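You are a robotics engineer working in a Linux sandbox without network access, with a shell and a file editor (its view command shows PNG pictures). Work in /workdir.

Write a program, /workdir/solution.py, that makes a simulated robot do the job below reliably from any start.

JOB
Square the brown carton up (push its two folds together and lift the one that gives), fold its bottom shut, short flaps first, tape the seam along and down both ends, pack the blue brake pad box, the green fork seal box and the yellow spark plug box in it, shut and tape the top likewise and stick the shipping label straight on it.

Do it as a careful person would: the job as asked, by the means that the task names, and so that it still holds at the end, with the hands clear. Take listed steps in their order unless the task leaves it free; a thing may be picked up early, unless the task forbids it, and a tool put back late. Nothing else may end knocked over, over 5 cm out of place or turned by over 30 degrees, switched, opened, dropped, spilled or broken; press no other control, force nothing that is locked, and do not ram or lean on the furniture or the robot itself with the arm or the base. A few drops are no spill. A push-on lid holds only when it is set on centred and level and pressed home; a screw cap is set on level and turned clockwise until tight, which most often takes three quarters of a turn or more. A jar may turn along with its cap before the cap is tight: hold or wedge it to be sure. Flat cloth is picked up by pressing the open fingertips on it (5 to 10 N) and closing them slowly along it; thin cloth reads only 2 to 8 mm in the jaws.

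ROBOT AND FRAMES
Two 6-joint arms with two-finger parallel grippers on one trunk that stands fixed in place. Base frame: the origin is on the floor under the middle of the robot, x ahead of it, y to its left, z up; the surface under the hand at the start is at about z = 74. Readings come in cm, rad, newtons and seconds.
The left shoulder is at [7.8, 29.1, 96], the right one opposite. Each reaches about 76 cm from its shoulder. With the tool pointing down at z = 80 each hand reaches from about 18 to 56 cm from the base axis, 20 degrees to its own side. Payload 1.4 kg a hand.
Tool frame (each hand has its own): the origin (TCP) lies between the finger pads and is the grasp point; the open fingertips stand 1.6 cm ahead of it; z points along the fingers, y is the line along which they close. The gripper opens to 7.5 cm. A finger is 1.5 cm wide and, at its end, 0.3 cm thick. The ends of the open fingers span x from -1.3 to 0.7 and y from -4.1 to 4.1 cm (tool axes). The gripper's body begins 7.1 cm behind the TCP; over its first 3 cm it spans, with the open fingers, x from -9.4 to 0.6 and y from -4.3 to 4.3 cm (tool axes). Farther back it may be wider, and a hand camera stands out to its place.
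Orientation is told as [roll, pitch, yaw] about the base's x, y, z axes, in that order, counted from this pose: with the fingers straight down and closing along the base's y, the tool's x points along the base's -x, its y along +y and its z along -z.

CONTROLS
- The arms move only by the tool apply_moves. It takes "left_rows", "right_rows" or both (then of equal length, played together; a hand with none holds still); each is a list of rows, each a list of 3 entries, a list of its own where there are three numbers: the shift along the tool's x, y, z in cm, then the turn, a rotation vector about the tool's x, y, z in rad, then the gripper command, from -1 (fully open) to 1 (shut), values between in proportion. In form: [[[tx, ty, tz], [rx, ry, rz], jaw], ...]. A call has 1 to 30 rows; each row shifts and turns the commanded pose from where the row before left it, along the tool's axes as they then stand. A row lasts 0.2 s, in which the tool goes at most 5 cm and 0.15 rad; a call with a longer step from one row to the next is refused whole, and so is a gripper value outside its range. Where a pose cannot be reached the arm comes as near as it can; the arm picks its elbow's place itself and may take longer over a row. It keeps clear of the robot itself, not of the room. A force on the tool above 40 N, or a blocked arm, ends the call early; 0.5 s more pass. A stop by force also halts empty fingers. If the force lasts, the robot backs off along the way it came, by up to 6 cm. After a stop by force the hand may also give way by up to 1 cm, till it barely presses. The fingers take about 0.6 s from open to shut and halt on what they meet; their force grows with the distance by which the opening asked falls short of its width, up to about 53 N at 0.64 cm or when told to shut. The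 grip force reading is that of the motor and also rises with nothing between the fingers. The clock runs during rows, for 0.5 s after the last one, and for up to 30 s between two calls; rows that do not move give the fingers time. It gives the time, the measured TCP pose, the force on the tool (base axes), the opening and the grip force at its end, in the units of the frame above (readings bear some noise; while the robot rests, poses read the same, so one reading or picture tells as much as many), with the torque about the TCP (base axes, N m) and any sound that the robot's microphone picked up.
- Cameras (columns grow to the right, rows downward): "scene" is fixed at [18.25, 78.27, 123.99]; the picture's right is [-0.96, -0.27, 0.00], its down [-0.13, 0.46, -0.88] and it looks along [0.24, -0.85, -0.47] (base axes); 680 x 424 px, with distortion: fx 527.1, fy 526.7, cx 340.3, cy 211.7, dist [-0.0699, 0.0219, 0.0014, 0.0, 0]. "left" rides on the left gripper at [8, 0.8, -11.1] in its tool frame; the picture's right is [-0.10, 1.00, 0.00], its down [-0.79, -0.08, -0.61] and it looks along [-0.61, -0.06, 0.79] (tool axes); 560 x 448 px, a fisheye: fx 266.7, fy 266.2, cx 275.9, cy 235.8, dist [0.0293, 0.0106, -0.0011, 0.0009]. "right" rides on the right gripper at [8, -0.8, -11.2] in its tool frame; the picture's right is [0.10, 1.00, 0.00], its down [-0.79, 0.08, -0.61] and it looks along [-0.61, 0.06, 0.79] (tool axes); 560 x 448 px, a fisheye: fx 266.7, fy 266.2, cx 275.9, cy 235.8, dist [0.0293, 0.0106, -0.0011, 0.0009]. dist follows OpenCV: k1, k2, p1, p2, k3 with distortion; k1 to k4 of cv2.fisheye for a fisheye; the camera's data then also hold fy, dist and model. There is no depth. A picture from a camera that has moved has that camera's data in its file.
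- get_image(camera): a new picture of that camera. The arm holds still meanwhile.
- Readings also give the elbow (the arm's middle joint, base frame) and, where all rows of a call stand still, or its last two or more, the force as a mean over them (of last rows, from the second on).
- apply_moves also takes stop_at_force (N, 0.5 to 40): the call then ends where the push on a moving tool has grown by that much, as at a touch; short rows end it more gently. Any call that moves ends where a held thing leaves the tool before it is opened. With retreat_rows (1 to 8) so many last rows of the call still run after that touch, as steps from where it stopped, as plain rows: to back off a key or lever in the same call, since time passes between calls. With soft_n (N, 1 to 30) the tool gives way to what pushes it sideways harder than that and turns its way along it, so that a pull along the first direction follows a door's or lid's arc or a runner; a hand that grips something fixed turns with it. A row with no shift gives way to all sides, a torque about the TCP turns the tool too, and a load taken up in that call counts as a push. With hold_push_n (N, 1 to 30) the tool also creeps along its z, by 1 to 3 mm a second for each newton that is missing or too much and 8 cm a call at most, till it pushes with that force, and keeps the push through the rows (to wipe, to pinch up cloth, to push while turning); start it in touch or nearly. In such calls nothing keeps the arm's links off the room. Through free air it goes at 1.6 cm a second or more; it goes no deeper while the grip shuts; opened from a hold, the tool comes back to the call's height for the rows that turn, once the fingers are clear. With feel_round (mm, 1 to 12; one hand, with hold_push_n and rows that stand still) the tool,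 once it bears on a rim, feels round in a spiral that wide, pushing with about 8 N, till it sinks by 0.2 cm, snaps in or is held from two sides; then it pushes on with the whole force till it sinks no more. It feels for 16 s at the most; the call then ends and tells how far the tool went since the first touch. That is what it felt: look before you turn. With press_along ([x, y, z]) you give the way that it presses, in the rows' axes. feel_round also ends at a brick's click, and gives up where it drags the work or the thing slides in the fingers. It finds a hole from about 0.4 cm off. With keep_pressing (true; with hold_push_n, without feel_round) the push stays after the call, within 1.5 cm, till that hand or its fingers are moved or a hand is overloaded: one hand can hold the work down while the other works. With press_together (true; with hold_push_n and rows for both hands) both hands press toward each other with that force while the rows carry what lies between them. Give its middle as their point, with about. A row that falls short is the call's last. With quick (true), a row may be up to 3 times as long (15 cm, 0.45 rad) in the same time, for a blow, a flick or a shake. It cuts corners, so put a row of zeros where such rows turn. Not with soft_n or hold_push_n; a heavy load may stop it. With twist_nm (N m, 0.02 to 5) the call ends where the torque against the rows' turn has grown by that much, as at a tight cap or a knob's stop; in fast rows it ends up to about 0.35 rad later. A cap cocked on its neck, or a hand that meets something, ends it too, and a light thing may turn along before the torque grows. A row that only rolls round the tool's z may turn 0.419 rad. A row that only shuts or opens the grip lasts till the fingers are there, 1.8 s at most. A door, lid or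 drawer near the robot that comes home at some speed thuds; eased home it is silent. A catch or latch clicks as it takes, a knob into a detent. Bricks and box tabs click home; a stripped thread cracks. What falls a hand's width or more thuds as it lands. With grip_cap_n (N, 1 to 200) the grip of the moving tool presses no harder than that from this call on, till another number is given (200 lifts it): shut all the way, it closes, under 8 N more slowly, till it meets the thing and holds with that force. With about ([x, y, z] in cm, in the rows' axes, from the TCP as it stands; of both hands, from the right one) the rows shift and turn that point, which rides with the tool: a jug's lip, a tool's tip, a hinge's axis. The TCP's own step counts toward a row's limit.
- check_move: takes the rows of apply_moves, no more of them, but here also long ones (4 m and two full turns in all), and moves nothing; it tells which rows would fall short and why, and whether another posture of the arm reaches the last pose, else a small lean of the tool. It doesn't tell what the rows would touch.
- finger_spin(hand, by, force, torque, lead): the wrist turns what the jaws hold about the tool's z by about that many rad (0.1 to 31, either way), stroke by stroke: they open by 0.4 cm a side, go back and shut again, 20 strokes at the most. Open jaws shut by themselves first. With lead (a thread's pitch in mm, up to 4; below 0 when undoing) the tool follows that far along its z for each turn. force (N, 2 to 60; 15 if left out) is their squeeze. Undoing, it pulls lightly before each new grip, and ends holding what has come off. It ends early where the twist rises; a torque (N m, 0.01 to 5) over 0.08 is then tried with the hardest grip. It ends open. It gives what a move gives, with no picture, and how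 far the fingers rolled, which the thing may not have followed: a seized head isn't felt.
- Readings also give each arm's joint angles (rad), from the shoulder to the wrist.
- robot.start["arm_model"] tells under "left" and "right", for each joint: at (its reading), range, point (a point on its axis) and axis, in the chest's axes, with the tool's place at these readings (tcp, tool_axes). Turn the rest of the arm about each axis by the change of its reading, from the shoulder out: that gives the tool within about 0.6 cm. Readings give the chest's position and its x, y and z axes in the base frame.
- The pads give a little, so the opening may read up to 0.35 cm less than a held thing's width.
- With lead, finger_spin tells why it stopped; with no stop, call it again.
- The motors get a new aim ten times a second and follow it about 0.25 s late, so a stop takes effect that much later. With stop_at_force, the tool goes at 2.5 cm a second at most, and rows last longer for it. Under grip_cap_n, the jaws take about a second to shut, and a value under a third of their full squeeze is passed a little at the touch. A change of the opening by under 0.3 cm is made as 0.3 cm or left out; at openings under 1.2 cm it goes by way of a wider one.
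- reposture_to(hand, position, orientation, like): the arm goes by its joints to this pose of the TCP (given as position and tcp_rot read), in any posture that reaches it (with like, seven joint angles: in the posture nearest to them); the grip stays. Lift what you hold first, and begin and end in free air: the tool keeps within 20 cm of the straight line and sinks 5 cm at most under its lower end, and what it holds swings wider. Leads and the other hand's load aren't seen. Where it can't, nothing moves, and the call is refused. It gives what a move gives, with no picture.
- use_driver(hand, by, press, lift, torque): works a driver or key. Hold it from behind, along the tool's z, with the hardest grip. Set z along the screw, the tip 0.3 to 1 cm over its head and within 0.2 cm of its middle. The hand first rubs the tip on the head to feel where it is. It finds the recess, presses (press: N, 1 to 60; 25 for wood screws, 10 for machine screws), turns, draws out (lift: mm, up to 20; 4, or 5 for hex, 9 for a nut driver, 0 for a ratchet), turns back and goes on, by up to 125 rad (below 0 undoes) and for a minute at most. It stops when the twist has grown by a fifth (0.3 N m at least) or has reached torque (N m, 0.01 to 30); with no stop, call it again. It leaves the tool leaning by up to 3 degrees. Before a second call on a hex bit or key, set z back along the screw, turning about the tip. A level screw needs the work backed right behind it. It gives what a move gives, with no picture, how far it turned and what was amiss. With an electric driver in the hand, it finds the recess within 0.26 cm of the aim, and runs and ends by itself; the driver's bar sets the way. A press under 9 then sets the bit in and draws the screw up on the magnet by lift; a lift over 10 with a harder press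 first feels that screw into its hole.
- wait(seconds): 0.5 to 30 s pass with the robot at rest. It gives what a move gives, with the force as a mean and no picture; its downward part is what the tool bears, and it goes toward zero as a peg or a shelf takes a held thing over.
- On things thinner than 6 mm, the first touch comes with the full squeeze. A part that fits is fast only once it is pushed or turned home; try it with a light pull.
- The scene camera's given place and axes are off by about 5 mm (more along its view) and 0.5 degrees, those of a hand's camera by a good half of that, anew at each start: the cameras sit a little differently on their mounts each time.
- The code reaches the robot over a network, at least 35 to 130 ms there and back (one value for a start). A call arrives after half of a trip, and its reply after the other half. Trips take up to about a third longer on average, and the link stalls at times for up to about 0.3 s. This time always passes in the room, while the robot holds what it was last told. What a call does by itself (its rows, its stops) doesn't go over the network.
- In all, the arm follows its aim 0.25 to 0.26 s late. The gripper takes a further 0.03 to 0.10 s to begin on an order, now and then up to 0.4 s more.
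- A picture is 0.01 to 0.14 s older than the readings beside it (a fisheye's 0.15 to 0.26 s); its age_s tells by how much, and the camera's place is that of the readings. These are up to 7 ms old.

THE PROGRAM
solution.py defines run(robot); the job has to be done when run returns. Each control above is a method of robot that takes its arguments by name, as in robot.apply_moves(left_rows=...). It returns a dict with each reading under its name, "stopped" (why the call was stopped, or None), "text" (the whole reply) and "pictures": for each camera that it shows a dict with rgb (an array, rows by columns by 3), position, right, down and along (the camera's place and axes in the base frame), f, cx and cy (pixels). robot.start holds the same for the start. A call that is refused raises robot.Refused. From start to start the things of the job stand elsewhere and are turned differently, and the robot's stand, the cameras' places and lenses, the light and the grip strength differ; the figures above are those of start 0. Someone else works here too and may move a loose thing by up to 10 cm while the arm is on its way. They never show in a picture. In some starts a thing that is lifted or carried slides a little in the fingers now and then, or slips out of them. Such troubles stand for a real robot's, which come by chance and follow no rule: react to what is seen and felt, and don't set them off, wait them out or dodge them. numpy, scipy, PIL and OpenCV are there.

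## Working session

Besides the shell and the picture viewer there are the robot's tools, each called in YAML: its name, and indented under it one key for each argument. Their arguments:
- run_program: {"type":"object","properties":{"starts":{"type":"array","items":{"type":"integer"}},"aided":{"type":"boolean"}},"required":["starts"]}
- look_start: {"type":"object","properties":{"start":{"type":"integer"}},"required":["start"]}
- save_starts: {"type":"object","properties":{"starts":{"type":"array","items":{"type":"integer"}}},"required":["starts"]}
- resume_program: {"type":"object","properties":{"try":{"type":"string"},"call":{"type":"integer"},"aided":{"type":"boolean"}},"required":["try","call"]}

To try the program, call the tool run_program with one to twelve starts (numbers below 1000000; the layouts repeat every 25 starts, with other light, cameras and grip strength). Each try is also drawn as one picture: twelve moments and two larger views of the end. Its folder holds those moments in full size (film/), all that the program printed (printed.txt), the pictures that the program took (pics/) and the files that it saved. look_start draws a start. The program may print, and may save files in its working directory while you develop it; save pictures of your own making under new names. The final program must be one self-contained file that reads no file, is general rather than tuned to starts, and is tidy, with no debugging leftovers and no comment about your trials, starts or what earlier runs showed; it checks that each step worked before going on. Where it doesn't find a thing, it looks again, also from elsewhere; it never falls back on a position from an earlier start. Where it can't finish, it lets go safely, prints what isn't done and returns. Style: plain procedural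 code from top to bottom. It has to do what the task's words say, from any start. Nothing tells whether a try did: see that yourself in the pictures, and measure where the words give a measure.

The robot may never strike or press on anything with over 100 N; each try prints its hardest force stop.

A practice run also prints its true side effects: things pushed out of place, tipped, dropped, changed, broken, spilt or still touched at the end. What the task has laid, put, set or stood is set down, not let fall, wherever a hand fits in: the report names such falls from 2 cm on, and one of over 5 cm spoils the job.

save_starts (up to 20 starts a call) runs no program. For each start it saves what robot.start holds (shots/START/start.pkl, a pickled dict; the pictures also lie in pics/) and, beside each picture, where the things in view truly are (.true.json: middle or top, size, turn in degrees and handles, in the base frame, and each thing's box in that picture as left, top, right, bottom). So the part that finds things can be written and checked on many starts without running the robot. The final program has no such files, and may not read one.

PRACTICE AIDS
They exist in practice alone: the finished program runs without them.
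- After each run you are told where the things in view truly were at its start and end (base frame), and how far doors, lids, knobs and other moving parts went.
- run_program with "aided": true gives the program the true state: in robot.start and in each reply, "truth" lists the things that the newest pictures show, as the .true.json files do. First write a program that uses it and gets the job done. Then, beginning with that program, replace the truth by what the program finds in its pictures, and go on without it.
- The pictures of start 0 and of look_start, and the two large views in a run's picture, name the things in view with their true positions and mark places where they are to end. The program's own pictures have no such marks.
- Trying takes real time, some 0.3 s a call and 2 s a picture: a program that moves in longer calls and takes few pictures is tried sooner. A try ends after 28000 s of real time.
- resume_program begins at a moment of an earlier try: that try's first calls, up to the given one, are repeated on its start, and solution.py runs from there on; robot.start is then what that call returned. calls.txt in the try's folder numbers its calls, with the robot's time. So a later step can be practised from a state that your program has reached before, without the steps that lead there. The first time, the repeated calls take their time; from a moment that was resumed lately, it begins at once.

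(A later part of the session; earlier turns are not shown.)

```bash
cd /workdir && cat src/e_carton.py src/f_flaps.py
```

```text
# ---------------------------------------------------------------- squaring the carton and turning it over

FAR, LEFT, NEAR, RIGHT = range(4)
STAND = (np.zeros(3), np.column_stack([EZ, EY, -EX]))
TOP = 5.3
STRAIGHT, SHUT = (0, 0, 0, 0), (90, 90, 90, 90)


def world(goal):
    """A pose given from the carton's middle, with z up and y toward its left end, in the robot's frame."""
    G = rot(EZ, heading(S.place[1][:, 1]) - 90)
    return S.place[0] + G @ goal[0], G @ goal[1]


def way(*direction):
    return world((np.zeros(3), np.eye(3)))[1] @ vec(*direction)


def square_up():
    """Push the two folds together, lift the right one as it gives, and bend the walls on past square so that they stay so."""
    survey(squares=range(2, 136, 12))
    if 74 < S.shape[0] < 106:
        return
    start = max(2.0, S.shape[0])
    lean = lambda: WIDE * vec(0, -cos(S.shape[0]), sin(S.shape[0]))
    base = lambda: (S.place[0] - S.place[1] @ lean() / 2 - BOARD * EZ, S.place[1])
    on = lambda point, R, tip: at(within(base(), *point), base()[1] @ R, tip)
    fixed = surroundings("carton", "table")

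    near = np.interp(norm(within(base(), 0, -26, 0)[:2] - (6, -30)), (45, 50), (2.5, 4))

    def left_pose(x, y=11.2, up=0.0):
        R = tool(0, x[0], 0, -x[1])
        low = (TIP + (0.8, 0.3, 0), TIP + (-0.8, 0.3, 0), TIP + (0.8, -0.3, 0))
        return on((-near, y, up - min((R @ (p - low[2]))[2] for p in low)), R, low[2])

    def right_pose(x, angle, out=0.0, up=0.0):
        return on((-near, -11.1 - out - WIDE * cos(angle), 0.45 + up + WIDE * sin(angle)), tool(0, x[0], 0, 30), vec(0.6, 0.95, 1.6))

    def nest_pose(x, angle, r=15.2, slid=0.0):
        Q = rot(EX, min(x[1], 90 - angle / 2))
        ridge = vec(2 - near, -11 - slid - r * cos(angle), 0.5 + r * sin(angle))
        return on(ridge - Q @ EZ * (0.1 + 1.5 / math.tan(rad(angle / 2))), Q @ tool(0, x[0]), vec(0.6, 0, 1.6))

    slid_to = lambda slid, angle: lying(*within(base(), 0, -slid, 0)[:2], heading(base()[1][:, 0]), angle)
    room = lambda slid: clearance(filled([corners(b) for b in panels(slid_to(slid, 135), 135)[3:6]], 1.5), fixed).min()
    slid = next((d for d in range(12) if room(d) > 1.8), 12)
    free = lambda hand, gap, *goals: (ease(hand, goal, fixed, gap, touching=True) for goal in goals)
    xl = decide("hold the left fold", lambda x: free("left", 0, left_pose(x, 12), left_pose(x, 12, 5)), (15, 30), (15, 5))
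    xs = decide("slide the carton", lambda x: free("left", 0, left_pose(x, 11 - slid, 1.8), left_pose(x, 11 - slid, 5)), xl, (15, 10))
    xr = decide("lift the right fold", lambda x: free("right", 1.3, right_pose(x, 2), right_pose(x, 2, 1, 3), right_pose(x, 62)), (8,), (10,))
    nest = functools.partial(nest_pose, decide("bend the walls", lambda x: free("right", 3, nest_pose(x, 68), nest_pose(x, 72, 15.2, slid), nest_pose(x, 80, 19, slid)), (28, 50), (10, 4)))
    make_room("left", left_pose(xl, 12, 5))
    approach("left", left_pose(xl, 12, 4), 0)
    approach("right", right_pose(xr, start, 1, 3), 1.3)
    confirm()
    move(v=1, left=left_pose(xl, 12, 1.5), right=right_pose(xr, start, 1, 1.5))
    settle(*HANDS)
    down = 2.5 * (start < 5)
    pushes = lambda left, right: dict(left=base()[1] @ left, right=base()[1] @ right)
    move(v=0.4, left=left_pose(xl, 12), right=right_pose(xr, start, 0.9), push=pushes((0, 0, -4), (0, 0, -down)))
    move(v=0.3, left=left_pose(xl), right=right_pose(xr, start), push=pushes((0, -5, -4), (0, 5, -down))); th('in')
    if start < 8:
        move(n=4, left=left_pose(xl), right=right_pose(xr, start + 0.8), push=pushes((0, -14, -5), (0, 14, 0.4))); th('F')
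        move(n=5, left=left_pose(xl), right=right_pose(xr, 8), push=pushes((0, -20, -5), (0, 20, 0.6))); th('a8')
    before = max(8, start)
    for angle, force in ((18, 18), (32, 13), (48, 9), (62, 6)):
        if angle > before:
            f = force * unit(vec(0, LONG + WIDE * cos(angle), -WIDE * sin(angle))) - 0.5 * EZ
            play(dict(left=[left_pose(xl)], right=[right_pose(xr, a) for a in np.linspace(before, angle, 7)[1:]]), pushes((0, -f[1], -5), f)); th('a%d' % angle)
            before = angle
            if miss("right") @ base()[1][:, 1] > 3.5 or abs(miss("left")[1]) > 2.5:
                raise Trouble("a finger slipped off the carton's fold")
    move(n=8, right=nest(68), gap=dict(right=3), push=dict(right=base()[1] @ (0, 2, -3))); th('nest')
    move(n=4, left=left_pose(xl, 11.0, 1.8), right=nest(72), push=pushes((0, -2, 0), (0, 0, -4))); th('up')
    if slid:
        shares = np.linspace(0, 1, slid + 3)
        play(dict(left=[left_pose(xl + t * (xs - xl), 11 - t * slid, 1.8) for t in shares], right=[nest(72, slid=t * slid) for t in shares]),
             pushes((0, -4.5, 0), (0, 0.5, -4))); th('slid')

    def sweep(a, b, force):
        f = force * vec(0, cos(b), -sin(b)) + 1.5 * vec(0, sin(b), cos(b))
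        play(dict(right=[nest(t, slid=slid) for t in np.linspace(a, b, int((b - a) / 3) + 2)[1:]]), dict(right=base()[1] @ f)); th('a%d' % b, ['right'])

    sweep(72, 78, 8)
    move(n=3, left=left_pose(xs, 14 - slid, 5), push=dict(left=np.zeros(3)))
    S.room["carton"] = panels(slid_to(slid, 90), 90)
    travel("left", PARK["left"])
    sweep(78, 95, 8)
    sweep(95, 118, 7)
    angle = 118
    while angle < 138 and where("right", vec(0, 0, 1.0))[2] > TABLE + 11.6:
        sweep(angle, angle + 4, 6)
        angle += 4
    rest(8); th('held')
    play(dict(right=[nest(t, 15.2 + 0.06 * (angle - t), slid) for t in np.linspace(angle, 80, 18)]), dict(right=np.zeros(3)))
    move(v=2, right=nest(80, 19, slid)); th('free')
    note_carton(slid_to(slid, 86), (86, STRAIGHT, STRAIGHT))
    survey(squares=range(2, 136, 12))
    if not 74 < S.shape[0] < 106:
        raise Trouble("the carton does not stay square")


def free_place(x, y, yaw, deep):
    """x, y and heading of the carton at a place or to its right, clear of the tray and the feeder."""
    things = S.room["tray"] + S.room["feeder"]
    room = lambda y: clearance(filled([corners((vec(x, y, TABLE), rot(EZ, yaw), vec(11.4, deep / 2, 1)))], 1.5), things).min()
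    return vec(x, next((y - d for d in range(14) if room(y - d) > 2.5), y - 14), yaw)


def stood(spot, tipped=0):
    """The carton's pose at x, y and heading, tipped by an angle about its length, away from the robot."""
    along = S.place[1][:, 1]
    return resting((vec(*spot[:2], 0), rot(EZ, spot[2] - heading(along)) @ rot(along, tipped) @ S.place[1]), S.shape)


def shift_carton(end, force=8.0):
    """Clamp the carton's end walls between the hands and take it to another pose.
    It is clamped over its middle as it is to stand, so that its own weight turns it the same way as the hands do."""
    shape, up = S.shape, end[1].T @ EZ
    blocks = panels((np.zeros(3), np.eye(3)), *shape)
    middle = np.average([c for c, _, _ in blocks], axis=0, weights=[s[0] * s[1] for _, _, s in blocks])
    pivot = np.clip(middle + up * 5, -vec(3.6, 0, 5), vec(3.6, 0, 5)) * (1, 0, 1)
    turns = abs(S.place[1][2] @ up) < 0.7

    n = max(4, steps(S.place, end, 1.2, 4.5))
    share = np.r_[0, np.linspace(0, 1, n + 1), 1]
    stages = lambda: [S.place] + [shifted(resting(between(S.place, end, t), shape), EZ) for t in share[1:-1]] + [end]
    places = stages()
    normal = lambda hand, k: places[k][1][:, 1] * side_of(hand)

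    def pose_at(hand, x, k, off=0.0):
        s, out = side_of(hand), normal(hand, k)
        R = tool(heading(s * out) - 90, x[0] + (x[1] - x[0]) * share[k], x[2], -s * x[3])
        return fingertips(within(places[k], *pivot) + out * (LONG / 2 + BOARD + off - pivot[2] / math.tan(rad(shape[0])) * s), out, R, OPEN)

    routes, fixed = {}, surroundings("carton")
    for hand in HANDS:
        def judge(x):
            yield (x[0] - x[1]) / 60 if turns else 2 - abs(x[0] - x[1]) / 8
            for k, off in ((-1, 3), (0, 3), (-1, 0), (0, 0), (n // 2, 0), (n // 4, 0), (-n // 4, 0)):
                yield ease(hand, pose_at(hand, x, k, off), fixed + panels(places[k], *shape), OPEN, touching=True)
        routes[hand] = functools.partial(pose_at, hand, decide("clamp the carton", judge, (70, -10, 0, 25) if turns else (35, 35, 0, 25), (15, 20, 15, 10)))
    force = min(norm(bearable(h, routes[h](k), -force * normal(h, k))) for h in HANDS for k in (0, -1))
    squeeze = lambda k, f: {h: -f * normal(h, k) + 0.5 * EZ * (k not in (0, -1)) for h in HANDS}
    make_room("left", routes["left"](0, 3))
    for hand in HANDS:
        approach(hand, routes[hand](0, 3), OPEN, foremost(normal(hand, 0), routes[hand](0)[1], OPEN))
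    confirm()
    places = stages()
    move(v=1, **{h: routes[h](0, 0.6) for h in HANDS})
    settle(*HANDS)
    move(v=0.3, n=4, **{h: routes[h](0) for h in HANDS}, push=squeeze(0, force), lenient=2); th('clamp'); log('force', force)
    play({h: line(routes[h](0), routes[h](1), 2) + [routes[h](k) for k in range(2, n // 2 + 2)] for h in HANDS}, squeeze(n // 2 + 1, force), lenient=2); th('half')
    note_carton(end, shape)
    play({h: [routes[h](k) for k in range(n // 2 + 2, n + 2)] for h in HANDS}, squeeze(-2, force), lenient=2); th('turned')
    move(v=0.3, **{h: routes[h](-1) for h in HANDS}, push=squeeze(-1, force), lenient=2); th('down')
    move(n=4, **{h: routes[h](-1, 0.4) for h in HANDS}, push=squeeze(-1, 0))
    move(v=1, **{h: routes[h](-1, 3) for h in HANDS}); th('free')


def tip_over(wanted):
    """Give the carton a quarter turn, which leaves its x pointing as wanted: up (1), down (-1) or level (0)."""
    if abs(S.place[1][2, 0] - wanted) > 0.5:
        before = S.place
        try:
            survey()
            shift_carton(stood(S.spot["turning"], 90))
            survey()
        except Trouble:
            let_go()
            if S.place is not before and abs(S.place[1][2, 0] - wanted) < 0.5:
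                note_carton(resting((S.place[0], rot(S.place[1][:, 1], -90) @ S.place[1]), S.shape), S.shape)
            raise


def stand_up():
    """Turn the lying carton onto the end that points away from the robot; from then on its x points up."""
    attempt(tip_over, -1)
    note_carton((S.place[0], S.place[1] @ rot(EY, 180)), (180 - S.shape[0], S.shape[2], S.shape[1]))


def to_work(loose=()):
    """Look at the standing carton, and take it to its place for work if it is not there."""
    survey(loose)
    work = S.spot["work"]
    if norm(S.place[0][:2] - work[:2]) > 3 or abs(wrap(heading(S.place[1][:, 1]) - work[2])) > 9:
        shift_carton(stood(work))
        survey(loose)


# ---------------------------------------------------------------- folding the flaps

def hinge(flap):
    """The middle of an upper flap's hinge, and the direction into the carton there."""
    c, A, s = panels(STAND, *S.shape)[3 * flap]
    return c + s[0] * EZ, A[:, 2]


def carton_with(angles):
    return panels(S.place, *with_flaps(S.shape, angles))


def note_flaps(angles):
    note_carton(S.place, with_flaps(S.shape, angles))


def hold_carton(hand):
    """Pinch the upright near flap from above, toward the hand's own end. Gives the pose to leave by."""
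    along = side_of(hand) * EY
    blocks = surroundings("carton") + [b for i, b in enumerate(S.room["carton"]) if i != 3 * NEAR + 2]
    pose_at = lambda x, up=0.0: world((hinge(NEAR)[0] + (FLAP - 1.5 + up) * EZ + x[1] * along, tool(-90, x[0])))

    def judge(x):
        yield (9.5 - x[1]) / 2
        yield (x[1] - 4) / 2
        for up in (0, 4):
            yield ease(hand, pose_at(x, up), blocks, 3.0, touching=True)

    x = decide("hold the carton", judge, (30 * side_of(hand), 7), (25, 2))
    make_room(hand, pose_at(x), pose_at(x, 4))
    approach(hand, pose_at(x, 4), 3.0)
    confirm()
    move(v=1, **{hand: pose_at(x)})
    settle(hand)
    if not shut(hand, 25, 0.12, 0.8):
        raise Trouble("the near flap is not between the fingers")
    stay(hand, push={hand: -3 * EZ}); th('pinch')
    return pose_at(x, 4)


def release(hand, leave):
    stay(hand, push={hand: np.zeros(3)})
    stay(hand, gap={hand: 3.0})
    move(v=1, **{hand: leave})


def off_middle(angle):
    """How far toward the held near wall a short flap is pushed at least, lest the carton be pushed askew and jam it."""
    return np.interp(angle, (30, 50, 100), (5.6, 4.8, -5))


def push_over(hand, flap, route, *angles):
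    """Push a short flap through the angles while the other hand holds the carton against it."""
    for a, b in itertools.pairwise(angles):
        level = 2.8 * way(*hinge(flap)[1]) * cos(b)
        play({hand: [route(t) for t in np.linspace(a, b, int((b - a) / 4) + 2)[1:]], other(hand): [S.aim[other(hand)]]},
             {hand: level - 2.8 * EZ * sin(b), other(hand): -level - 3 * EZ}); th('a%d' % b)
        if norm(miss(hand)) > 2.5:
            raise Trouble("a short flap does not give")


def crimp(flap, limit, held):
    """With the right hand astride a short flap's hinge, take the flap down into the carton and pinch it toward its wall,
    so that it springs back to about level. While the carton is held, the flap is first pushed over from upright."""
    left = np.sign(hinge(flap)[1][1])
    gap = lambda angle: np.interp(angle, (90, 123, 135, 152), (7.2, 6.4, 3.8, 2.1))

    def pose_at(x, angle):
        middle, inward = hinge(flap)
        r = np.interp(angle, (50, 90, 123, 135, 152), (6, 5.2, 5.7, 4.5, 3.6))
        aside = np.clip(x[2], off_middle(angle) if held else -5, 5.6)
        lean = np.clip(x[1], np.interp(angle, (60, 123), (-15, 5)), 20)
        tip = middle + r * sin(angle) * inward + r * cos(angle) * EZ - aside * EX
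        return world(at(tip, tool(heading(left * inward) - np.interp(angle, (30, 70), (102, 90)), x[0], 0, left * lean), TIP + left * gap(angle) / 2 * EY))

    if not held:
        travel("left", PARK["left"])
    fixed = surroundings("carton")
    route = plan("fold a short flap", "right", pose_at, (limit, 123, 90) + (65, 40, -15) * held, lambda a: fixed + carton_with({flap: max(a, 0)}), gap,
                 [(5, 12, 2)], (12, 8, 2.5))
    approach("right", route(-15) if held else shifted(route(90), 4 * EZ), gap(0), TIP + left * 3 * EY)
    if held:
        push_over("right", flap, route, -15, 0, 12, 30, 60, 90)
    else:
        confirm()
        move(v=0.6, right=route(90), push=dict(right=-2.3 * EZ)); th('a90')
    for angle in (106, 123, 135, limit):
        move(v=0.6, n=4, right=route(angle), gap=dict(right=gap(angle)), push=dict(right=-2.3 * EZ), lenient=2); th('k%d' % angle)
        if norm(miss("right")) > 2.2:
            raise Trouble("a short flap does not give")
    rest(10)
    move(n=5, right=route(123), gap=dict(right=gap(123)), push=dict(right=np.zeros(3)), lenient=2)
    move(v=1, right=route(90), gap=dict(right=gap(90)), lenient=2)
    move(v=1, right=shifted(route(90), 4 * EZ)); th('free')
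    note_flaps({flap: 92})


def fold_right_flap(limit):
    to_work()
    leave = hold_carton("left")
    crimp(RIGHT, limit, True)
    release("left", leave)


def push_left_flap(limit=128):
    """The left hand pushes the left flap well over, so that it stays low enough to be crimped."""
    to_work()
    leave = hold_carton("right")

    def pose_at(x, angle):
        middle, inward = hinge(LEFT)
        out, r = EZ * sin(angle) - inward * cos(angle), np.interp(angle, (30, 70, 120), (6.3, 6.5, 5.5))
        place = middle + r * (inward * sin(angle) + EZ * cos(angle)) + out * BOARD / 2 - np.clip(x[3], max(off_middle(angle), -3), 5.6) * EX
        return world(fingertips(place, out, tool(x[0] - 90, x[1] + np.interp(angle, (0, 60, 128), (82, 55, 38)), x[2])))

    fixed = surroundings("carton")
    route = plan("fold a short flap", "left", pose_at, (limit, 100, 70, 50, 30, -15), lambda a: fixed + carton_with({LEFT: max(a, 0)}), lambda a: 0,
                 [(0, 0, 0, 0), (0, 0, 70, 0), (0, 0, -70, 0)], (12, 8, 35, 2))
    approach("left", route(-15), 0)
    push_over("left", LEFT, route, -15, 0, 12, 30, 60, 90, limit)
    rest(10)
    play(dict(left=[route(t) for t in np.linspace(limit, 45, 14)[1:]]), dict(left=np.zeros(3))); th('free')
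    note_flaps({LEFT: 75})
    travel("left", PARK["left"])
    release("right", leave)


def crimp_left_flap(limit):
    to_work()
    crimp(LEFT, limit, False)


def crease(flap, limit=84):
    """Pinch a long flap's left end and turn it about its hinge, bearing down on the carton meanwhile."""
    to_work((FAR, NEAR))
    start = S.shape[2][flap]
    if start > 36:
        return

    def pose_at(x, angle, back=0.0):
        middle, inward = hinge(flap)
        return world(swung(at(middle + x[1] * EY + x[2] * EZ, tool(-90, x[0]), back * EZ), middle, np.cross(EZ, inward), angle))

    fixed, blocks = surroundings("carton"), S.room["carton"]

    def judge(x):
        yield (10.3 - x[1]) * 2
        yield (6.2 - x[2]) * 2
        yield (x[2] - 4) * 2
        for angle, back in ((limit, 0), (60, 0), (start, 4.5), (start, 0), (40, 0), (50, 4.5)):
            near = fixed + [blocks[3 * (2 - flap) + 2]] + (blocks[::3] if angle < 70 else [])
            yield 2 * ease("left", pose_at(x, angle, back), near, 3.0 if back else 0.3, touching=True)

    x = decide("crease a long flap", judge, (75, 9.3, 5.5), (12, 0.7, 0.5), -0.6)
    make_room("left", pose_at(x, start), pose_at(x, limit))
    approach("left", pose_at(x, start, 4.5), 3.5)
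    confirm()
    move(v=1, left=pose_at(x, start))
    settle("left")
    if not shut("left", 200, 0.1, 0.8):
        raise Trouble("a long flap is not between the fingers")
    p, R = S.aim["left"]
    S.push["left"] = (np.zeros(3), R.T @ (world((hinge(flap)[0] + x[1] * EY, R))[0] - p))
    stay("left", push=dict(left=-6 * EZ)); th('pinch', ['left'])
    for a, b in itertools.pairwise(np.linspace(start, limit, 4)):
        play(dict(left=[pose_at(x, t) for t in np.linspace(a, b, 8)[1:]])); th('a%d' % b, ['left'])
    rest(8)
    play(dict(left=[pose_at(x, t) for t in np.linspace(limit, 52, 8)[1:]]), dict(left=np.zeros(3)))
    stay("left", gap=dict(left=2.5))
    move(v=1, left=pose_at(x, 52, 4.5)); th('free', ['left'])
    note_flaps({flap: 48})
    survey(loose=(FAR, NEAR))
    if S.shape[2][flap] < 36:
        raise Trouble("a long flap has sprung back")


def fold_flaps(limit):
    attempt(fold_right_flap, limit)
    attempt(push_left_flap)
    attempt(crimp_left_flap, limit)
    attempt(crease, NEAR)
    attempt(crease, FAR)
```

```bash
cd /workdir && cat dev/p1.py src/z_dev.py lg.sh mk.sh
```

```text
NAMES = 'ready square stand folded taped upright blue green yellow topfolded toptaped label home'.split()


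def run(robot):
    todo = dict(zip(NAMES, [s for _, s in JOB] + [tidy_up])); names = NAMES
    if 'CHECKPOINT' in globals():
        restore(robot); names = names[names.index(FROM) + 1:]
    else:
        begin(Counter(robot))
    for name in names:
        try:
            todo[name]()
        except Trouble as t:
            log('FAILED', name, t); print('FAILED', name, t); return
        checkpoint(name)
        if name == globals().get('STOP'): return


# ---- development helpers
import pickle, base64
np.set_printoptions(precision=2, suppress=True, linewidth=190)


def log(*a):
    with open('log.txt', 'a') as f:
        print(*a, file=f)


class Counter:
    def __init__(s, robot, n=0):
        s.r, s.n, s.start, s.Refused = robot, n, robot.start, robot.Refused
    def __getattr__(s, k):
        f = getattr(s.r, k)
        def g(*a, **kw):
            s.n += 1
            return f(*a, **kw)
        return g


def trail(h):
    return '%.1f/%.0f' % (norm(S.cmd[h][0] - reading(h)[0]), norm(turn_of(S.cmd[h][1].T @ reading(h)[1])))


def log_reply():
    t = [l for l in S.last['text'].split('\n') if not re.match(r'(left_|right_|time|chest|truth|left joints allow|right joints allow)', l) and l.strip()]
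    t = [l for l in t if not l.startswith('stops so far')]
    if t or S.last['stopped']:
        log('   !!', getattr(S.robot, 'n', ''), [trail(h) for h in HANDS], ' | '.join(t)[:220])


def truth(reply=None):
    return {t["name"].replace('brown carton ', ''): t for t in (reply or S.last).get("truth", [])}


def th(tag, hands=HANDS, point=TIP):
    T = truth()
    c = T.get('brown carton') or dict(centre=0, yaw=0, tilt=0)
    ab = lambda k: ''.join(w[0] for w in k.split())[:2]
    log(f'{tag:7s}#{getattr(S.robot, "n", "")}', c['centre'], c['yaw'], c['tilt'], ' '.join(f"{ab(k)}={t['now']:.0f}" for k, t in sorted(T.items(), key=lambda k: k[0].split()[::-1]) if 'now' in t and abs(t['now']) > 0.6 and k not in ('back wall',) and not (k == 'right wall' and 'left wall' in T)),
        *[f"{h[0].upper()}{where(h, point).round(1)} e{(where(h, point) - S.aim[h][0] - S.aim[h][1] @ point).round(1)} F{np.round(S.last[h + '_contact_force']).astype(int)} g{opening(h):.1f} d{trail(h)}" for h in hands])
    return (T.get('left wall') or T.get('right wall') or {}).get('now')


def checkpoint(name, **extra):
    st = {k: v for k, v in vars(S).items() if not k.startswith('__') and k not in ('robot', 'last')}
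    pickle.dump((S.robot.n, st, extra), open(f'ck_{name}.pkl', 'wb'))
    log('checkpoint', name, 'call', S.robot.n)


def restore(robot):
    n, st, extra = pickle.loads(base64.b64decode(CHECKPOINT))
    for k, v in st.items():
        setattr(S, k, v)
    S.robot, S.last = Counter(robot, n), robot.start
    return extra


def shot(name, tag):
    cam = look(name)
    pickle.dump({k: v for k, v in cam.items() if k not in ('tint',)} | {'free': cam['free'].astype(np.uint8), 'hand': {h: pose(h) for h in HANDS}, 'white': S.white.get(name), 'truth': truth()}, open(f'p_{tag}.pkl', 'wb'))
    cv2.imwrite(f'p_{tag}.png', cam['rgb'][:, :, ::-1])
    return cam


def keep(cam, tag):
    pickle.dump({k: v for k, v in cam.items() if k not in ('tint',)} | {'free': cam['free'].astype(np.uint8), 'hand': {h: pose(h) for h in HANDS}, 'white': S.white.get(cam['name']), 'truth': truth(), 'cal': dict(S.cal)}, open(f'p_{tag}.pkl', 'wb'))
    cv2.imwrite(f'p_{tag}.png', cam['rgb'][:, :, ::-1])


def dev_carton(place, shape):
    T = truth(); B = panels(place, *shape)
    walls = np.array([t['centre'] for k, t in T.items() if re.fullmatch(r'\w+ wall|brown carton', k)])
    if not len(walls): return ()
    mine = np.array([b[0] for b in B[::3]]); d = cdist(walls, mine)
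    return 'err', (mine[d.argmin(1)] - walls).mean(0), 'spread %.2f' % np.std(mine[d.argmin(1)] - walls, axis=0).max(), 'sq', (T.get('left wall') or T.get('right wall') or {}).get('now')


_look = look
def look(name):
    cam = _look(name)
    meta = {k: v for k, v in cam.items() if k not in ('tint', 'rgb', 'free')} | dict(
        free=np.packbits(cam['free'] > 0.5), png=cv2.imencode('.png', cam['rgb'], [cv2.IMWRITE_PNG_COMPRESSION, 1])[1], white=S.white.get(name), truth=truth(), hand={h: pose(h) for h in HANDS}, n=getattr(S.robot, 'n', 0),
        state={k: getattr(S, k) for k in ('cal', 'room', 'spot', 'place', 'shape', 'thing', 'grip')}, gaps={h: opening(h) for h in HANDS})
    with open('cams.pkl', 'ab') as f:
        pickle.dump(meta, f)
    return cam


def lab(tag, hands=HANDS):
    log(f'{tag:7s}#{S.robot.n}', *[f"{h[0].upper()}{where(h).round(1)} e{miss(h).round(1)} F{np.round(S.last[h + '_contact_force']).astype(int)} g{opening(h):.1f}" for h in hands],
        *[f"{t['centre']} yaw {t['yaw']} tilt {t['tilt']} {t['foot_top_z']}" for k, t in truth().items() if k == 'shipping label'], truth().get('brown carton', {}).get('centre'))
#!/bin/bash
# lg.sh run [from-pattern] [lines]
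f=$(ls -d runs/$1* | head -1)/log.txt
if [ -n "$2" ]; then sed -n "/$2/,\$p" $f; else cat $f; fi | sed 's/  */ /g; s/\[ /[/g; s/ \]/]/g' | cut -c1-${W:-190} | head -${3:-70}
#!/bin/bash
# mk.sh [-c checkpoint.pkl] files...
ck=""; if [ "$1" = "-c" ]; then ck=$2; shift 2; fi
cat src/[a-y]_*.py src/z_dev.py > solution.py
if [ -n "$ck" ]; then echo "CHECKPOINT = '$(base64 -w0 $ck)'" >> solution.py; python3 -c "import pickle;print('resume at call',pickle.load(open('$ck','rb'))[0])"; fi
cat "$@" >> solution.py; python3 -m py_compile solution.py
```

run_program:
  starts: [202,204,206,217]
  aided: true

```text
start 202: the program ran to its end; ended at 2037 s after 1165 calls; force stops 0; side effects: none; picture: runs/097_start202/film.png
truly, at the start (base frame, cm): brown carton middle [52.4, -21.5, 74.2], turned -89.0 degrees; blue brake pad box middle [45.4, 11.7, 75.8], turned 9.0 degrees; brown carton inside top [47.9, -21.6, 81.8], turned -89.0 degrees; green fork seal box middle [47.5, -3.1, 75.7], turned 8.0 degrees; yellow spark plug box middle [47.0, 4.3, 75.7], turned 11.0 degrees; shipping label middle [63.3, -2.6, 81.5], turned -87.0 degrees; brown carton left bottom flap middle [43.8, -18.2, 74.8], turned to 0.0 degrees (shut 90.0, open 0.0); brown carton front bottom flap middle [43.5, -21.7, 74.2], turned to 0.0 degrees (shut 90.0, open 0.0); brown carton back bottom flap middle [43.7, -36.7, 75.1], turned to 0.0 degrees (shut 90.0, open 0.0); brown carton left wall middle [52.3, -18.0, 74.8], turned to 2.0 degrees (shut 90.0, open 0.0); brown carton right bottom flap middle [44.2, -40.2, 74.4], turned to -0.0 degrees (shut 90.0, open 0.0); brown carton back wall middle [52.6, -36.5, 75.1], turned to 178.0 degrees (shut 90.0, open 0.0);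 brown carton right wall middle [52.7, -40.0, 74.4], turned to 2.0 degrees (shut 90.0, open 0.0); brown carton left top flap middle [60.8, -17.9, 74.8], turned to 0.0 degrees (shut 90.0, open 0.0); brown carton front top flap middle [61.2, -21.4, 74.2], turned to 0.0 degrees (shut 90.0, open 0.0); orange spares tray middle [46.6, 4.3, 74.7], turned -81.0 degrees
truly, at the end (base frame, cm): brown carton middle [55.1, -20.1, 79.2], turned -61.0 degrees; shipping label middle [45.9, -25.4, 84.5], turned -151.0 degrees; brown carton back top flap middle [44.9, -25.7, 84.3], turned to 90.3 degrees (shut 90.0, open 0.0); brown carton back wall middle [41.6, -27.6, 79.2], turned to 89.6 degrees (shut 90.0, open 0.0); brown carton right top flap middle [52.0, -30.3, 83.9], turned to 90.3 degrees (shut 90.0, open 0.0); brown carton right wall middle [53.8, -33.6, 79.2], turned to 90.4 degrees (shut 90.0, open 0.0); brown carton left top flap middle [44.7, -17.5, 83.9], turned to 90.2 degrees (shut 90.0, open 0.0); brown carton back bottom flap middle [44.9, -25.7, 74.2], turned to 90.0 degrees (shut 90.0, open 0.0); brown carton front top flap middle [51.7, -22.0, 84.3], turned to 90.2 degrees (shut 90.0, open 0.0); brown carton left wall middle [42.8, -14.1, 79.2], turned to 90.4 degrees (shut 90.0, open 0.0); brown carton left bottom flap middle [44.7, -17.5, 74.5], turned to 89.7 degrees (shut 90.0, open 0.0); red tape gun middle [56.5, -56.3, 76.9], turned -7.0 degrees
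truly, parts that move: brown carton left bottom flap turns from 90 (shut) to 0 (open) degrees: 0 at the start, -0.2 to 155.9 on the way, 89.7 at the end; brown carton front bottom flap turns from 90 (shut) to 0 (open) degrees: 0 at the start, -1.6 to 90.6 on the way, 90 at the end; brown carton back bottom flap turns from 90 (shut) to 0 (open) degrees: 0 at the start, -3.3 to 90.6 on the way, 90 at the end; brown carton left wall turns from 90 (shut) to 0 (open) degrees: 2 at the start, 2 to 135 on the way, 90.4 at the end; brown carton right bottom flap turns from 90 (shut) to 0 (open) degrees: -0 at the start, -0 to 156.7 on the way, 89.7 at the end; brown carton back wall turns from 90 (shut) to 0 (open) degrees: 178 at the start, 45 to 178 on the way, 89.6 at the end; brown carton right wall turns from 90 (shut) to 0 (open) degrees: 2 at the start, 2 to 135 on the way, 90.4 at the end; brown carton left top flap turns from 90 (shut) to 0 (open) degrees: 0 at the start, 0 to 149.2 on the way, 90.2 at the end

start 204: the program ran to its end; ended at 982 s after 560 calls; force stops 0; side effects: pc carton front top is still touched; picture: runs/097_start204/film.png
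truly, at the start (base frame, cm): brown carton middle [53.0, -22.0, 74.2], turned -90.0 degrees; blue brake pad box middle [54.3, 11.0, 75.8], turned -93.0 degrees; brown carton inside top [48.5, -22.0, 81.8], turned -90.0 degrees; green fork seal box middle [39.4, 12.0, 75.7], turned -94.0 degrees; yellow spark plug box middle [46.8, 11.0, 75.7], turned -91.0 degrees; shipping label middle [64.4, -3.4, 81.5], turned -88.0 degrees; brown carton left bottom flap middle [44.5, -18.5, 74.8], turned to 0.0 degrees (shut 90.0, open 0.0); brown carton front bottom flap middle [44.1, -22.0, 74.2], turned to 0.0 degrees (shut 90.0, open 0.0); brown carton back bottom flap middle [44.1, -37.0, 75.1], turned to 0.0 degrees (shut 90.0, open 0.0); brown carton left wall middle [53.0, -18.5, 74.8], turned to 2.0 degrees (shut 90.0, open 0.0); brown carton right bottom flap middle [44.5, -40.5, 74.4], turned to -0.0 degrees (shut 90.0, open 0.0); brown carton back wall middle [53.0, -37.0, 75.1], turned to 178.0 degrees (shut 90.0, open 0.0); brown carton right wall middle [53.0, -40.5, 74.4], turned to 2.0 degrees (shut 90.0, open 0.0); brown carton left top flap middle [61.5, -18.5, 74.8], turned to 0.0 degrees (shut 90.0, open 0.0); brown carton front top flap middle [61.9, -22.0, 74.2], turned to 0.0 degrees (shut 90.0, open 0.0); brown carton back top flap middle [61.9, -37.0, 75.1], turned to 0.0 degrees (shut 90.0, open 0.0)
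truly, at the end (base frame, cm): brown carton middle [27.8, -22.1, 88.4], turned -85.0 degrees; blue brake pad box middle [54.3, 11.0, 75.8], turned -93.0 degrees; brown carton inside top [35.5, -21.7, 83.9], turned -85.0 degrees; green fork seal box middle [39.4, 12.0, 75.7], turned -94.0 degrees; yellow spark plug box middle [46.8, 11.0, 75.7], turned -91.0 degrees; shipping label middle [64.4, -3.4, 81.5], turned -88.0 degrees; brown carton front bottom flap middle [34.1, -21.6, 87.5], turned to 90.1 degrees (shut 90.0, open 0.0); brown carton right bottom flap middle [36.1, -29.1, 84.2], turned to 93.2 degrees (shut 90.0, open 0.0); brown carton right wall middle [32.5, -33.3, 82.2], turned to 88.8 degrees (shut 90.0, open 0.0); brown carton back bottom flap middle [38.0, -21.9, 80.8], turned to 89.1 degrees (shut 90.0, open 0.0); brown carton front top flap middle [20.2, -22.9, 83.9], turned to 1.2 degrees (shut 90.0, open 0.0); brown carton left bottom flap middle [34.8, -14.5, 83.6], turned to 94.4 degrees (shut 90.0, open 0.0); brown carton right top flap middle [25.2, -34.1, 78.0], turned to 0.0 degrees (shut 90.0, open 0.0); brown carton left wall middle [30.7, -11.1, 81.2], turned to 88.8 degrees (shut 90.0, open 0.0); brown carton back wall middle [35.4, -22.4, 75.0], turned to 91.2 degrees (shut 90.0, open 0.0); brown carton left top flap middle [23.4, -11.9, 77.0], turned to 0.8 degrees (shut 90.0, open 0.0)
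truly, parts that move: brown carton left bottom flap turns from 90 (shut) to 0 (open) degrees: 0 at the start, 0 to 157.4 on the way, 94.4 at the end; brown carton front bottom flap turns from 90 (shut) to 0 (open) degrees: 0 at the start, -0.9 to 90.6 on the way, 90.1 at the end; brown carton back bottom flap turns from 90 (shut) to 0 (open) degrees: 0 at the start, -2.3 to 90.5 on the way, 89.1 at the end; brown carton left wall turns from 90 (shut) to 0 (open) degrees: 2 at the start, 2 to 133.3 on the way, 88.8 at the end; brown carton right bottom flap turns from 90 (shut) to 0 (open) degrees: -0 at the start, -0 to 157.8 on the way, 93.2 at the end; brown carton back wall turns from 90 (shut) to 0 (open) degrees: 178 at the start, 46.7 to 178 on the way, 91.2 at the end; brown carton right wall turns from 90 (shut) to 0 (open) degrees: 2 at the start, 2 to 133.3 on the way, 88.8 at the end; brown carton left top flap turns from 90 (shut) to 0 (open) degrees: 0 at the start, 0 to 1.2 on the way, 0.8 at the end
FAILED upright the carton was not found

start 206: the program ran to its end; ended at 981 s after 570 calls; force stops 0; side effects: none; picture: runs/097_start206/film.png
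truly, at the start (base frame, cm): brown carton middle [53.0, -27.0, 74.2], turned -90.0 degrees; blue brake pad box middle [49.1, 8.9, 75.8], turned -16.0 degrees; brown carton inside top [48.5, -27.0, 81.8], turned -90.0 degrees; green fork seal box middle [44.8, -5.4, 75.7], turned -17.0 degrees; yellow spark plug box middle [47.4, 1.6, 75.7], turned -14.0 degrees; shipping label middle [63.3, -4.3, 81.5], turned -91.0 degrees; brown carton left bottom flap middle [44.5, -23.5, 74.8], turned to 0.0 degrees (shut 90.0, open 0.0); brown carton front bottom flap middle [44.1, -27.0, 74.2], turned to 0.0 degrees (shut 90.0, open 0.0); brown carton back bottom flap middle [44.1, -42.0, 75.1], turned to 0.0 degrees (shut 90.0, open 0.0); brown carton left wall middle [53.0, -23.5, 74.8], turned to 2.0 degrees (shut 90.0, open 0.0); brown carton right bottom flap middle [44.5, -45.5, 74.4], turned to -0.0 degrees (shut 90.0, open 0.0); brown carton back wall middle [53.0, -42.0, 75.1], turned to 178.0 degrees (shut 90.0, open 0.0); brown carton right wall middle [53.0, -45.5, 74.4], turned to 2.0 degrees (shut 90.0, open 0.0); brown carton left top flap middle [61.5, -23.5, 74.8], turned to 0.0 degrees (shut 90.0, open 0.0); brown carton front top flap middle [61.9, -27.0, 74.2], turned to 0.0 degrees (shut 90.0, open 0.0); brown carton back top flap middle [61.9, -42.0, 75.1], turned to 0.0 degrees (shut 90.0, open 0.0)
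truly, at the end (base frame, cm): brown carton middle [37.4, -31.6, 86.6], turned -63.0 degrees; blue brake pad box middle [49.1, 8.9, 75.8], turned -16.0 degrees; brown carton inside top [44.2, -28.1, 91.1], turned -63.0 degrees; green fork seal box middle [44.8, -5.4, 75.7], turned -17.0 degrees; yellow spark plug box middle [47.4, 1.6, 75.7], turned -14.0 degrees; shipping label middle [63.3, -4.3, 81.5], turned -91.0 degrees; brown carton right bottom flap middle [47.9, -34.9, 91.0], turned to 95.0 degrees (shut 90.0, open 0.0); brown carton left wall middle [39.3, -18.5, 86.6], turned to 87.4 degrees (shut 90.0, open 0.0); brown carton right wall middle [49.5, -38.4, 86.6], turned to 87.4 degrees (shut 90.0, open 0.0); brown carton left bottom flap middle [40.9, -21.9, 91.1], turned to 93.8 degrees (shut 90.0, open 0.0); brown carton back bottom flap middle [49.6, -26.1, 95.0], turned to 30.8 degrees (shut 90.0, open 0.0); brown carton front bottom flap middle [39.7, -30.5, 94.6], turned to 42.0 degrees (shut 90.0, open 0.0); brown carton left top flap middle [39.4, -18.5, 78.2], turned to 1.1 degrees (shut 90.0, open 0.0); brown carton right top flap middle [49.5, -38.4, 78.2], turned to 0.0 degrees (shut 90.0, open 0.0); brown carton back wall middle [51.4, -25.2, 86.6], turned to 92.6 degrees (shut 90.0, open 0.0); brown carton front top flap middle [37.4, -31.6, 77.8], turned to -0.9 degrees (shut 90.0, open 0.0)
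truly, parts that move: brown carton left bottom flap turns from 90 (shut) to 0 (open) degrees: 0 at the start, 0 to 155.5 on the way, 93.8 at the end; brown carton front bottom flap turns from 90 (shut) to 0 (open) degrees: 0 at the start, -1.4 to 81.4 on the way, 42 at the end; brown carton back bottom flap turns from 90 (shut) to 0 (open) degrees: 0 at the start, -7.1 to 52.3 on the way, 30.8 at the end; brown carton left wall turns from 90 (shut) to 0 (open) degrees: 2 at the start, 2 to 135 on the way, 87.4 at the end; brown carton right bottom flap turns from 90 (shut) to 0 (open) degrees: -0 at the start, -0 to 158 on the way, 95 at the end; brown carton back wall turns from 90 (shut) to 0 (open) degrees: 178 at the start, 45 to 178 on the way, 92.6 at the end; brown carton right wall turns from 90 (shut) to 0 (open) degrees: 2 at the start, 2 to 135 on the way, 87.4 at the end; brown carton left top flap turns from 90 (shut) to 0 (open) degrees: 0 at the start, 0 to 1.3 on the way, 1.1 at the end
FAILED folded a move was stopped in row 4 (left hand): the arm was blocked (hand on something outside); the commanded pose is now the measured one

start 217: the program ran to its end; ended at 659 s after 390 calls; force stops 1, the hardest at 40 N; side effects: pc carton right bottom is still touched; picture: runs/097_start217/film.png
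truly, at the start (base frame, cm): brown carton middle [48.0, -27.0, 74.2], turned -90.0 degrees; blue brake pad box middle [50.1, 11.2, 75.8], turned -90.0 degrees; brown carton inside top [43.5, -27.0, 81.8], turned -90.0 degrees; green fork seal box middle [35.2, 11.5, 75.7], turned -91.0 degrees; yellow spark plug box middle [42.6, 10.8, 75.7], turned -89.0 degrees; shipping label middle [57.9, -7.0, 81.5], turned -89.0 degrees; orange spares tray middle [42.6, 11.2, 74.7], turned -180.0 degrees; brown carton left bottom flap middle [39.5, -23.5, 74.8], turned to 0.0 degrees (shut 90.0, open 0.0); brown carton front bottom flap middle [39.1, -27.0, 74.2], turned to 0.0 degrees (shut 90.0, open 0.0); brown carton left wall middle [48.0, -23.5, 74.8], turned to 2.0 degrees (shut 90.0, open 0.0); brown carton back bottom flap middle [39.1, -42.0, 75.1], turned to 0.0 degrees (shut 90.0, open 0.0); brown carton right bottom flap middle [39.5, -45.5, 74.4], turned to -0.0 degrees (shut 90.0, open 0.0); brown carton back wall middle [48.0, -42.0, 75.1], turned to 178.0 degrees (shut 90.0, open 0.0); brown carton left top flap middle [56.5, -23.5, 74.8], turned to 0.0 degrees (shut 90.0, open 0.0); label feeder middle [60.4, -7.0, 77.7], turned -89.0 degrees; brown carton front top flap middle [56.9, -27.0, 74.2], turned to 0.0 degrees (shut 90.0, open 0.0)
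truly, at the end (base frame, cm): brown carton middle [39.8, -23.3, 86.6], turned -59.0 degrees; green fork seal box middle [35.2, 11.5, 75.7], turned -91.0 degrees; yellow spark plug box middle [42.6, 10.8, 75.7], turned -89.0 degrees; shipping label middle [57.9, -7.0, 81.5], turned -89.0 degrees; brown carton right bottom flap middle [52.5, -29.9, 95.1], turned to 11.3 degrees (shut 90.0, open 0.0); brown carton left bottom flap middle [41.6, -11.6, 95.1], turned to 5.0 degrees (shut 90.0, open 0.0); brown carton front bottom flap middle [39.8, -23.4, 95.5], turned to -0.9 degrees (shut 90.0, open 0.0); brown carton right wall middle [52.8, -30.6, 86.6], turned to 77.0 degrees (shut 90.0, open 0.0); brown carton left wall middle [41.5, -11.3, 86.6], turned to 77.0 degrees (shut 90.0, open 0.0); brown carton back bottom flap middle [54.5, -18.5, 95.5], turned to -1.5 degrees (shut 90.0, open 0.0); brown carton back wall middle [54.4, -18.6, 86.6], turned to 103.0 degrees (shut 90.0, open 0.0); brown carton right top flap middle [52.8, -30.6, 78.2], turned to -0.0 degrees (shut 90.0, open 0.0); brown carton left top flap middle [41.5, -11.2, 78.2], turned to -1.0 degrees (shut 90.0, open 0.0); brown carton front top flap middle [39.8, -23.4, 77.8], turned to -0.5 degrees (shut 90.0, open 0.0); label feeder middle [60.5, -7.0, 77.7], turned -89.0 degrees; orange spares tray middle [42.6, 11.2, 74.7], turned -180.0 degrees
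truly, parts that move: brown carton left bottom flap turns from 90 (shut) to 0 (open) degrees: 0 at the start, 0 to 16.8 on the way, 5 at the end; brown carton front bottom flap turns from 90 (shut) to 0 (open) degrees: 0 at the start, -3.8 to 1.3 on the way, -0.9 at the end; brown carton left wall turns from 90 (shut) to 0 (open) degrees: 2 at the start, 2 to 134.7 on the way, 77 at the end; brown carton back bottom flap turns from 90 (shut) to 0 (open) degrees: 0 at the start, -5 to 0 on the way, -1.5 at the end; brown carton right bottom flap turns from 90 (shut) to 0 (open) degrees: -0 at the start, -0 to 25.3 on the way, 11.3 at the end; brown carton back wall turns from 90 (shut) to 0 (open) degrees: 178 at the start, 45.3 to 178 on the way, 103 at the end; brown carton left top flap turns from 90 (shut) to 0 (open) degrees: 0 at the start, -1.1 to 0 on the way, -1 at the end; brown carton front top flap turns from 90 (shut) to 0 (open) degrees: 0 at the start, -3.9 to 2.8 on the way, -0.5 at the end
FAILED folded a short flap does not give
```

```bash
cd /workdir; for r in 097_start202 097_start204 097_start206 097_start217; do echo == $r; grep -n "TROUBLE\|FAILED\|checkpoint" runs/$r/log.txt | cut -c1-150 | tr '\n' ';' | sed 's/checkpoint //g; s/call //g'; echo; done
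```

```text
== 097_start202
17:ready 89;44:square 135;57:stand 165;80:TROUBLE a short flap does not give;151:folded 409;190:taped 489;215:upright 556;250:blue 663;273:green 729;295:yellow 795;323:TROUBLE a short flap does not give;367:topfolded 990;406:toptaped 1071;425:label 1140;435:home 1165;
== 097_start204
17:ready 95;43:square 139;56:stand 168;127:folded 352;166:taped 429;181:TROUBLE the carton was not found;186:TROUBLE the carton was not found;191:TROUBLE the carton was not found;196:TROUBLE the carton was not found;197:FAILED upright the carton was not found;
== 097_start206
17:ready 96;41:TROUBLE the carton does not stay square;65:square 191;78:stand 220;99:TROUBLE a short flap does not give;111:TROUBLE a short flap does not give;178:TROUBLE a move was stopped in row 7 (left hand): the arm was blocked; the commanded pose is now the measured one;185:TROUBLE a move was stopped in row 7 (left hand): the arm was blocked; the commanded pose is now the measured one;196:TROUBLE a long flap has sprung back;205:TROUBLE a move was stopped in row 4 (left hand): the arm was blocked (hand on something outside); the commanded pose is now the measured one;206:FAILED folded a move was stopped in row 4 (left hand): the arm was blocked (hand on something outside); the commanded pose is now the measured one;
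== 097_start217
17:ready 95;26:TROUBLE a move was stopped in row 4 (left hand): the force on the tool passed its limit at 40 N (the readings are from after the stop); the command;53:square 168;66:stand 196;82:TROUBLE the carton has moved;89:TROUBLE the carton has moved;106:TROUBLE there is no room to fold a short flap;129:TROUBLE a short flap does not give;130:FAILED folded a short flap does not give;
```

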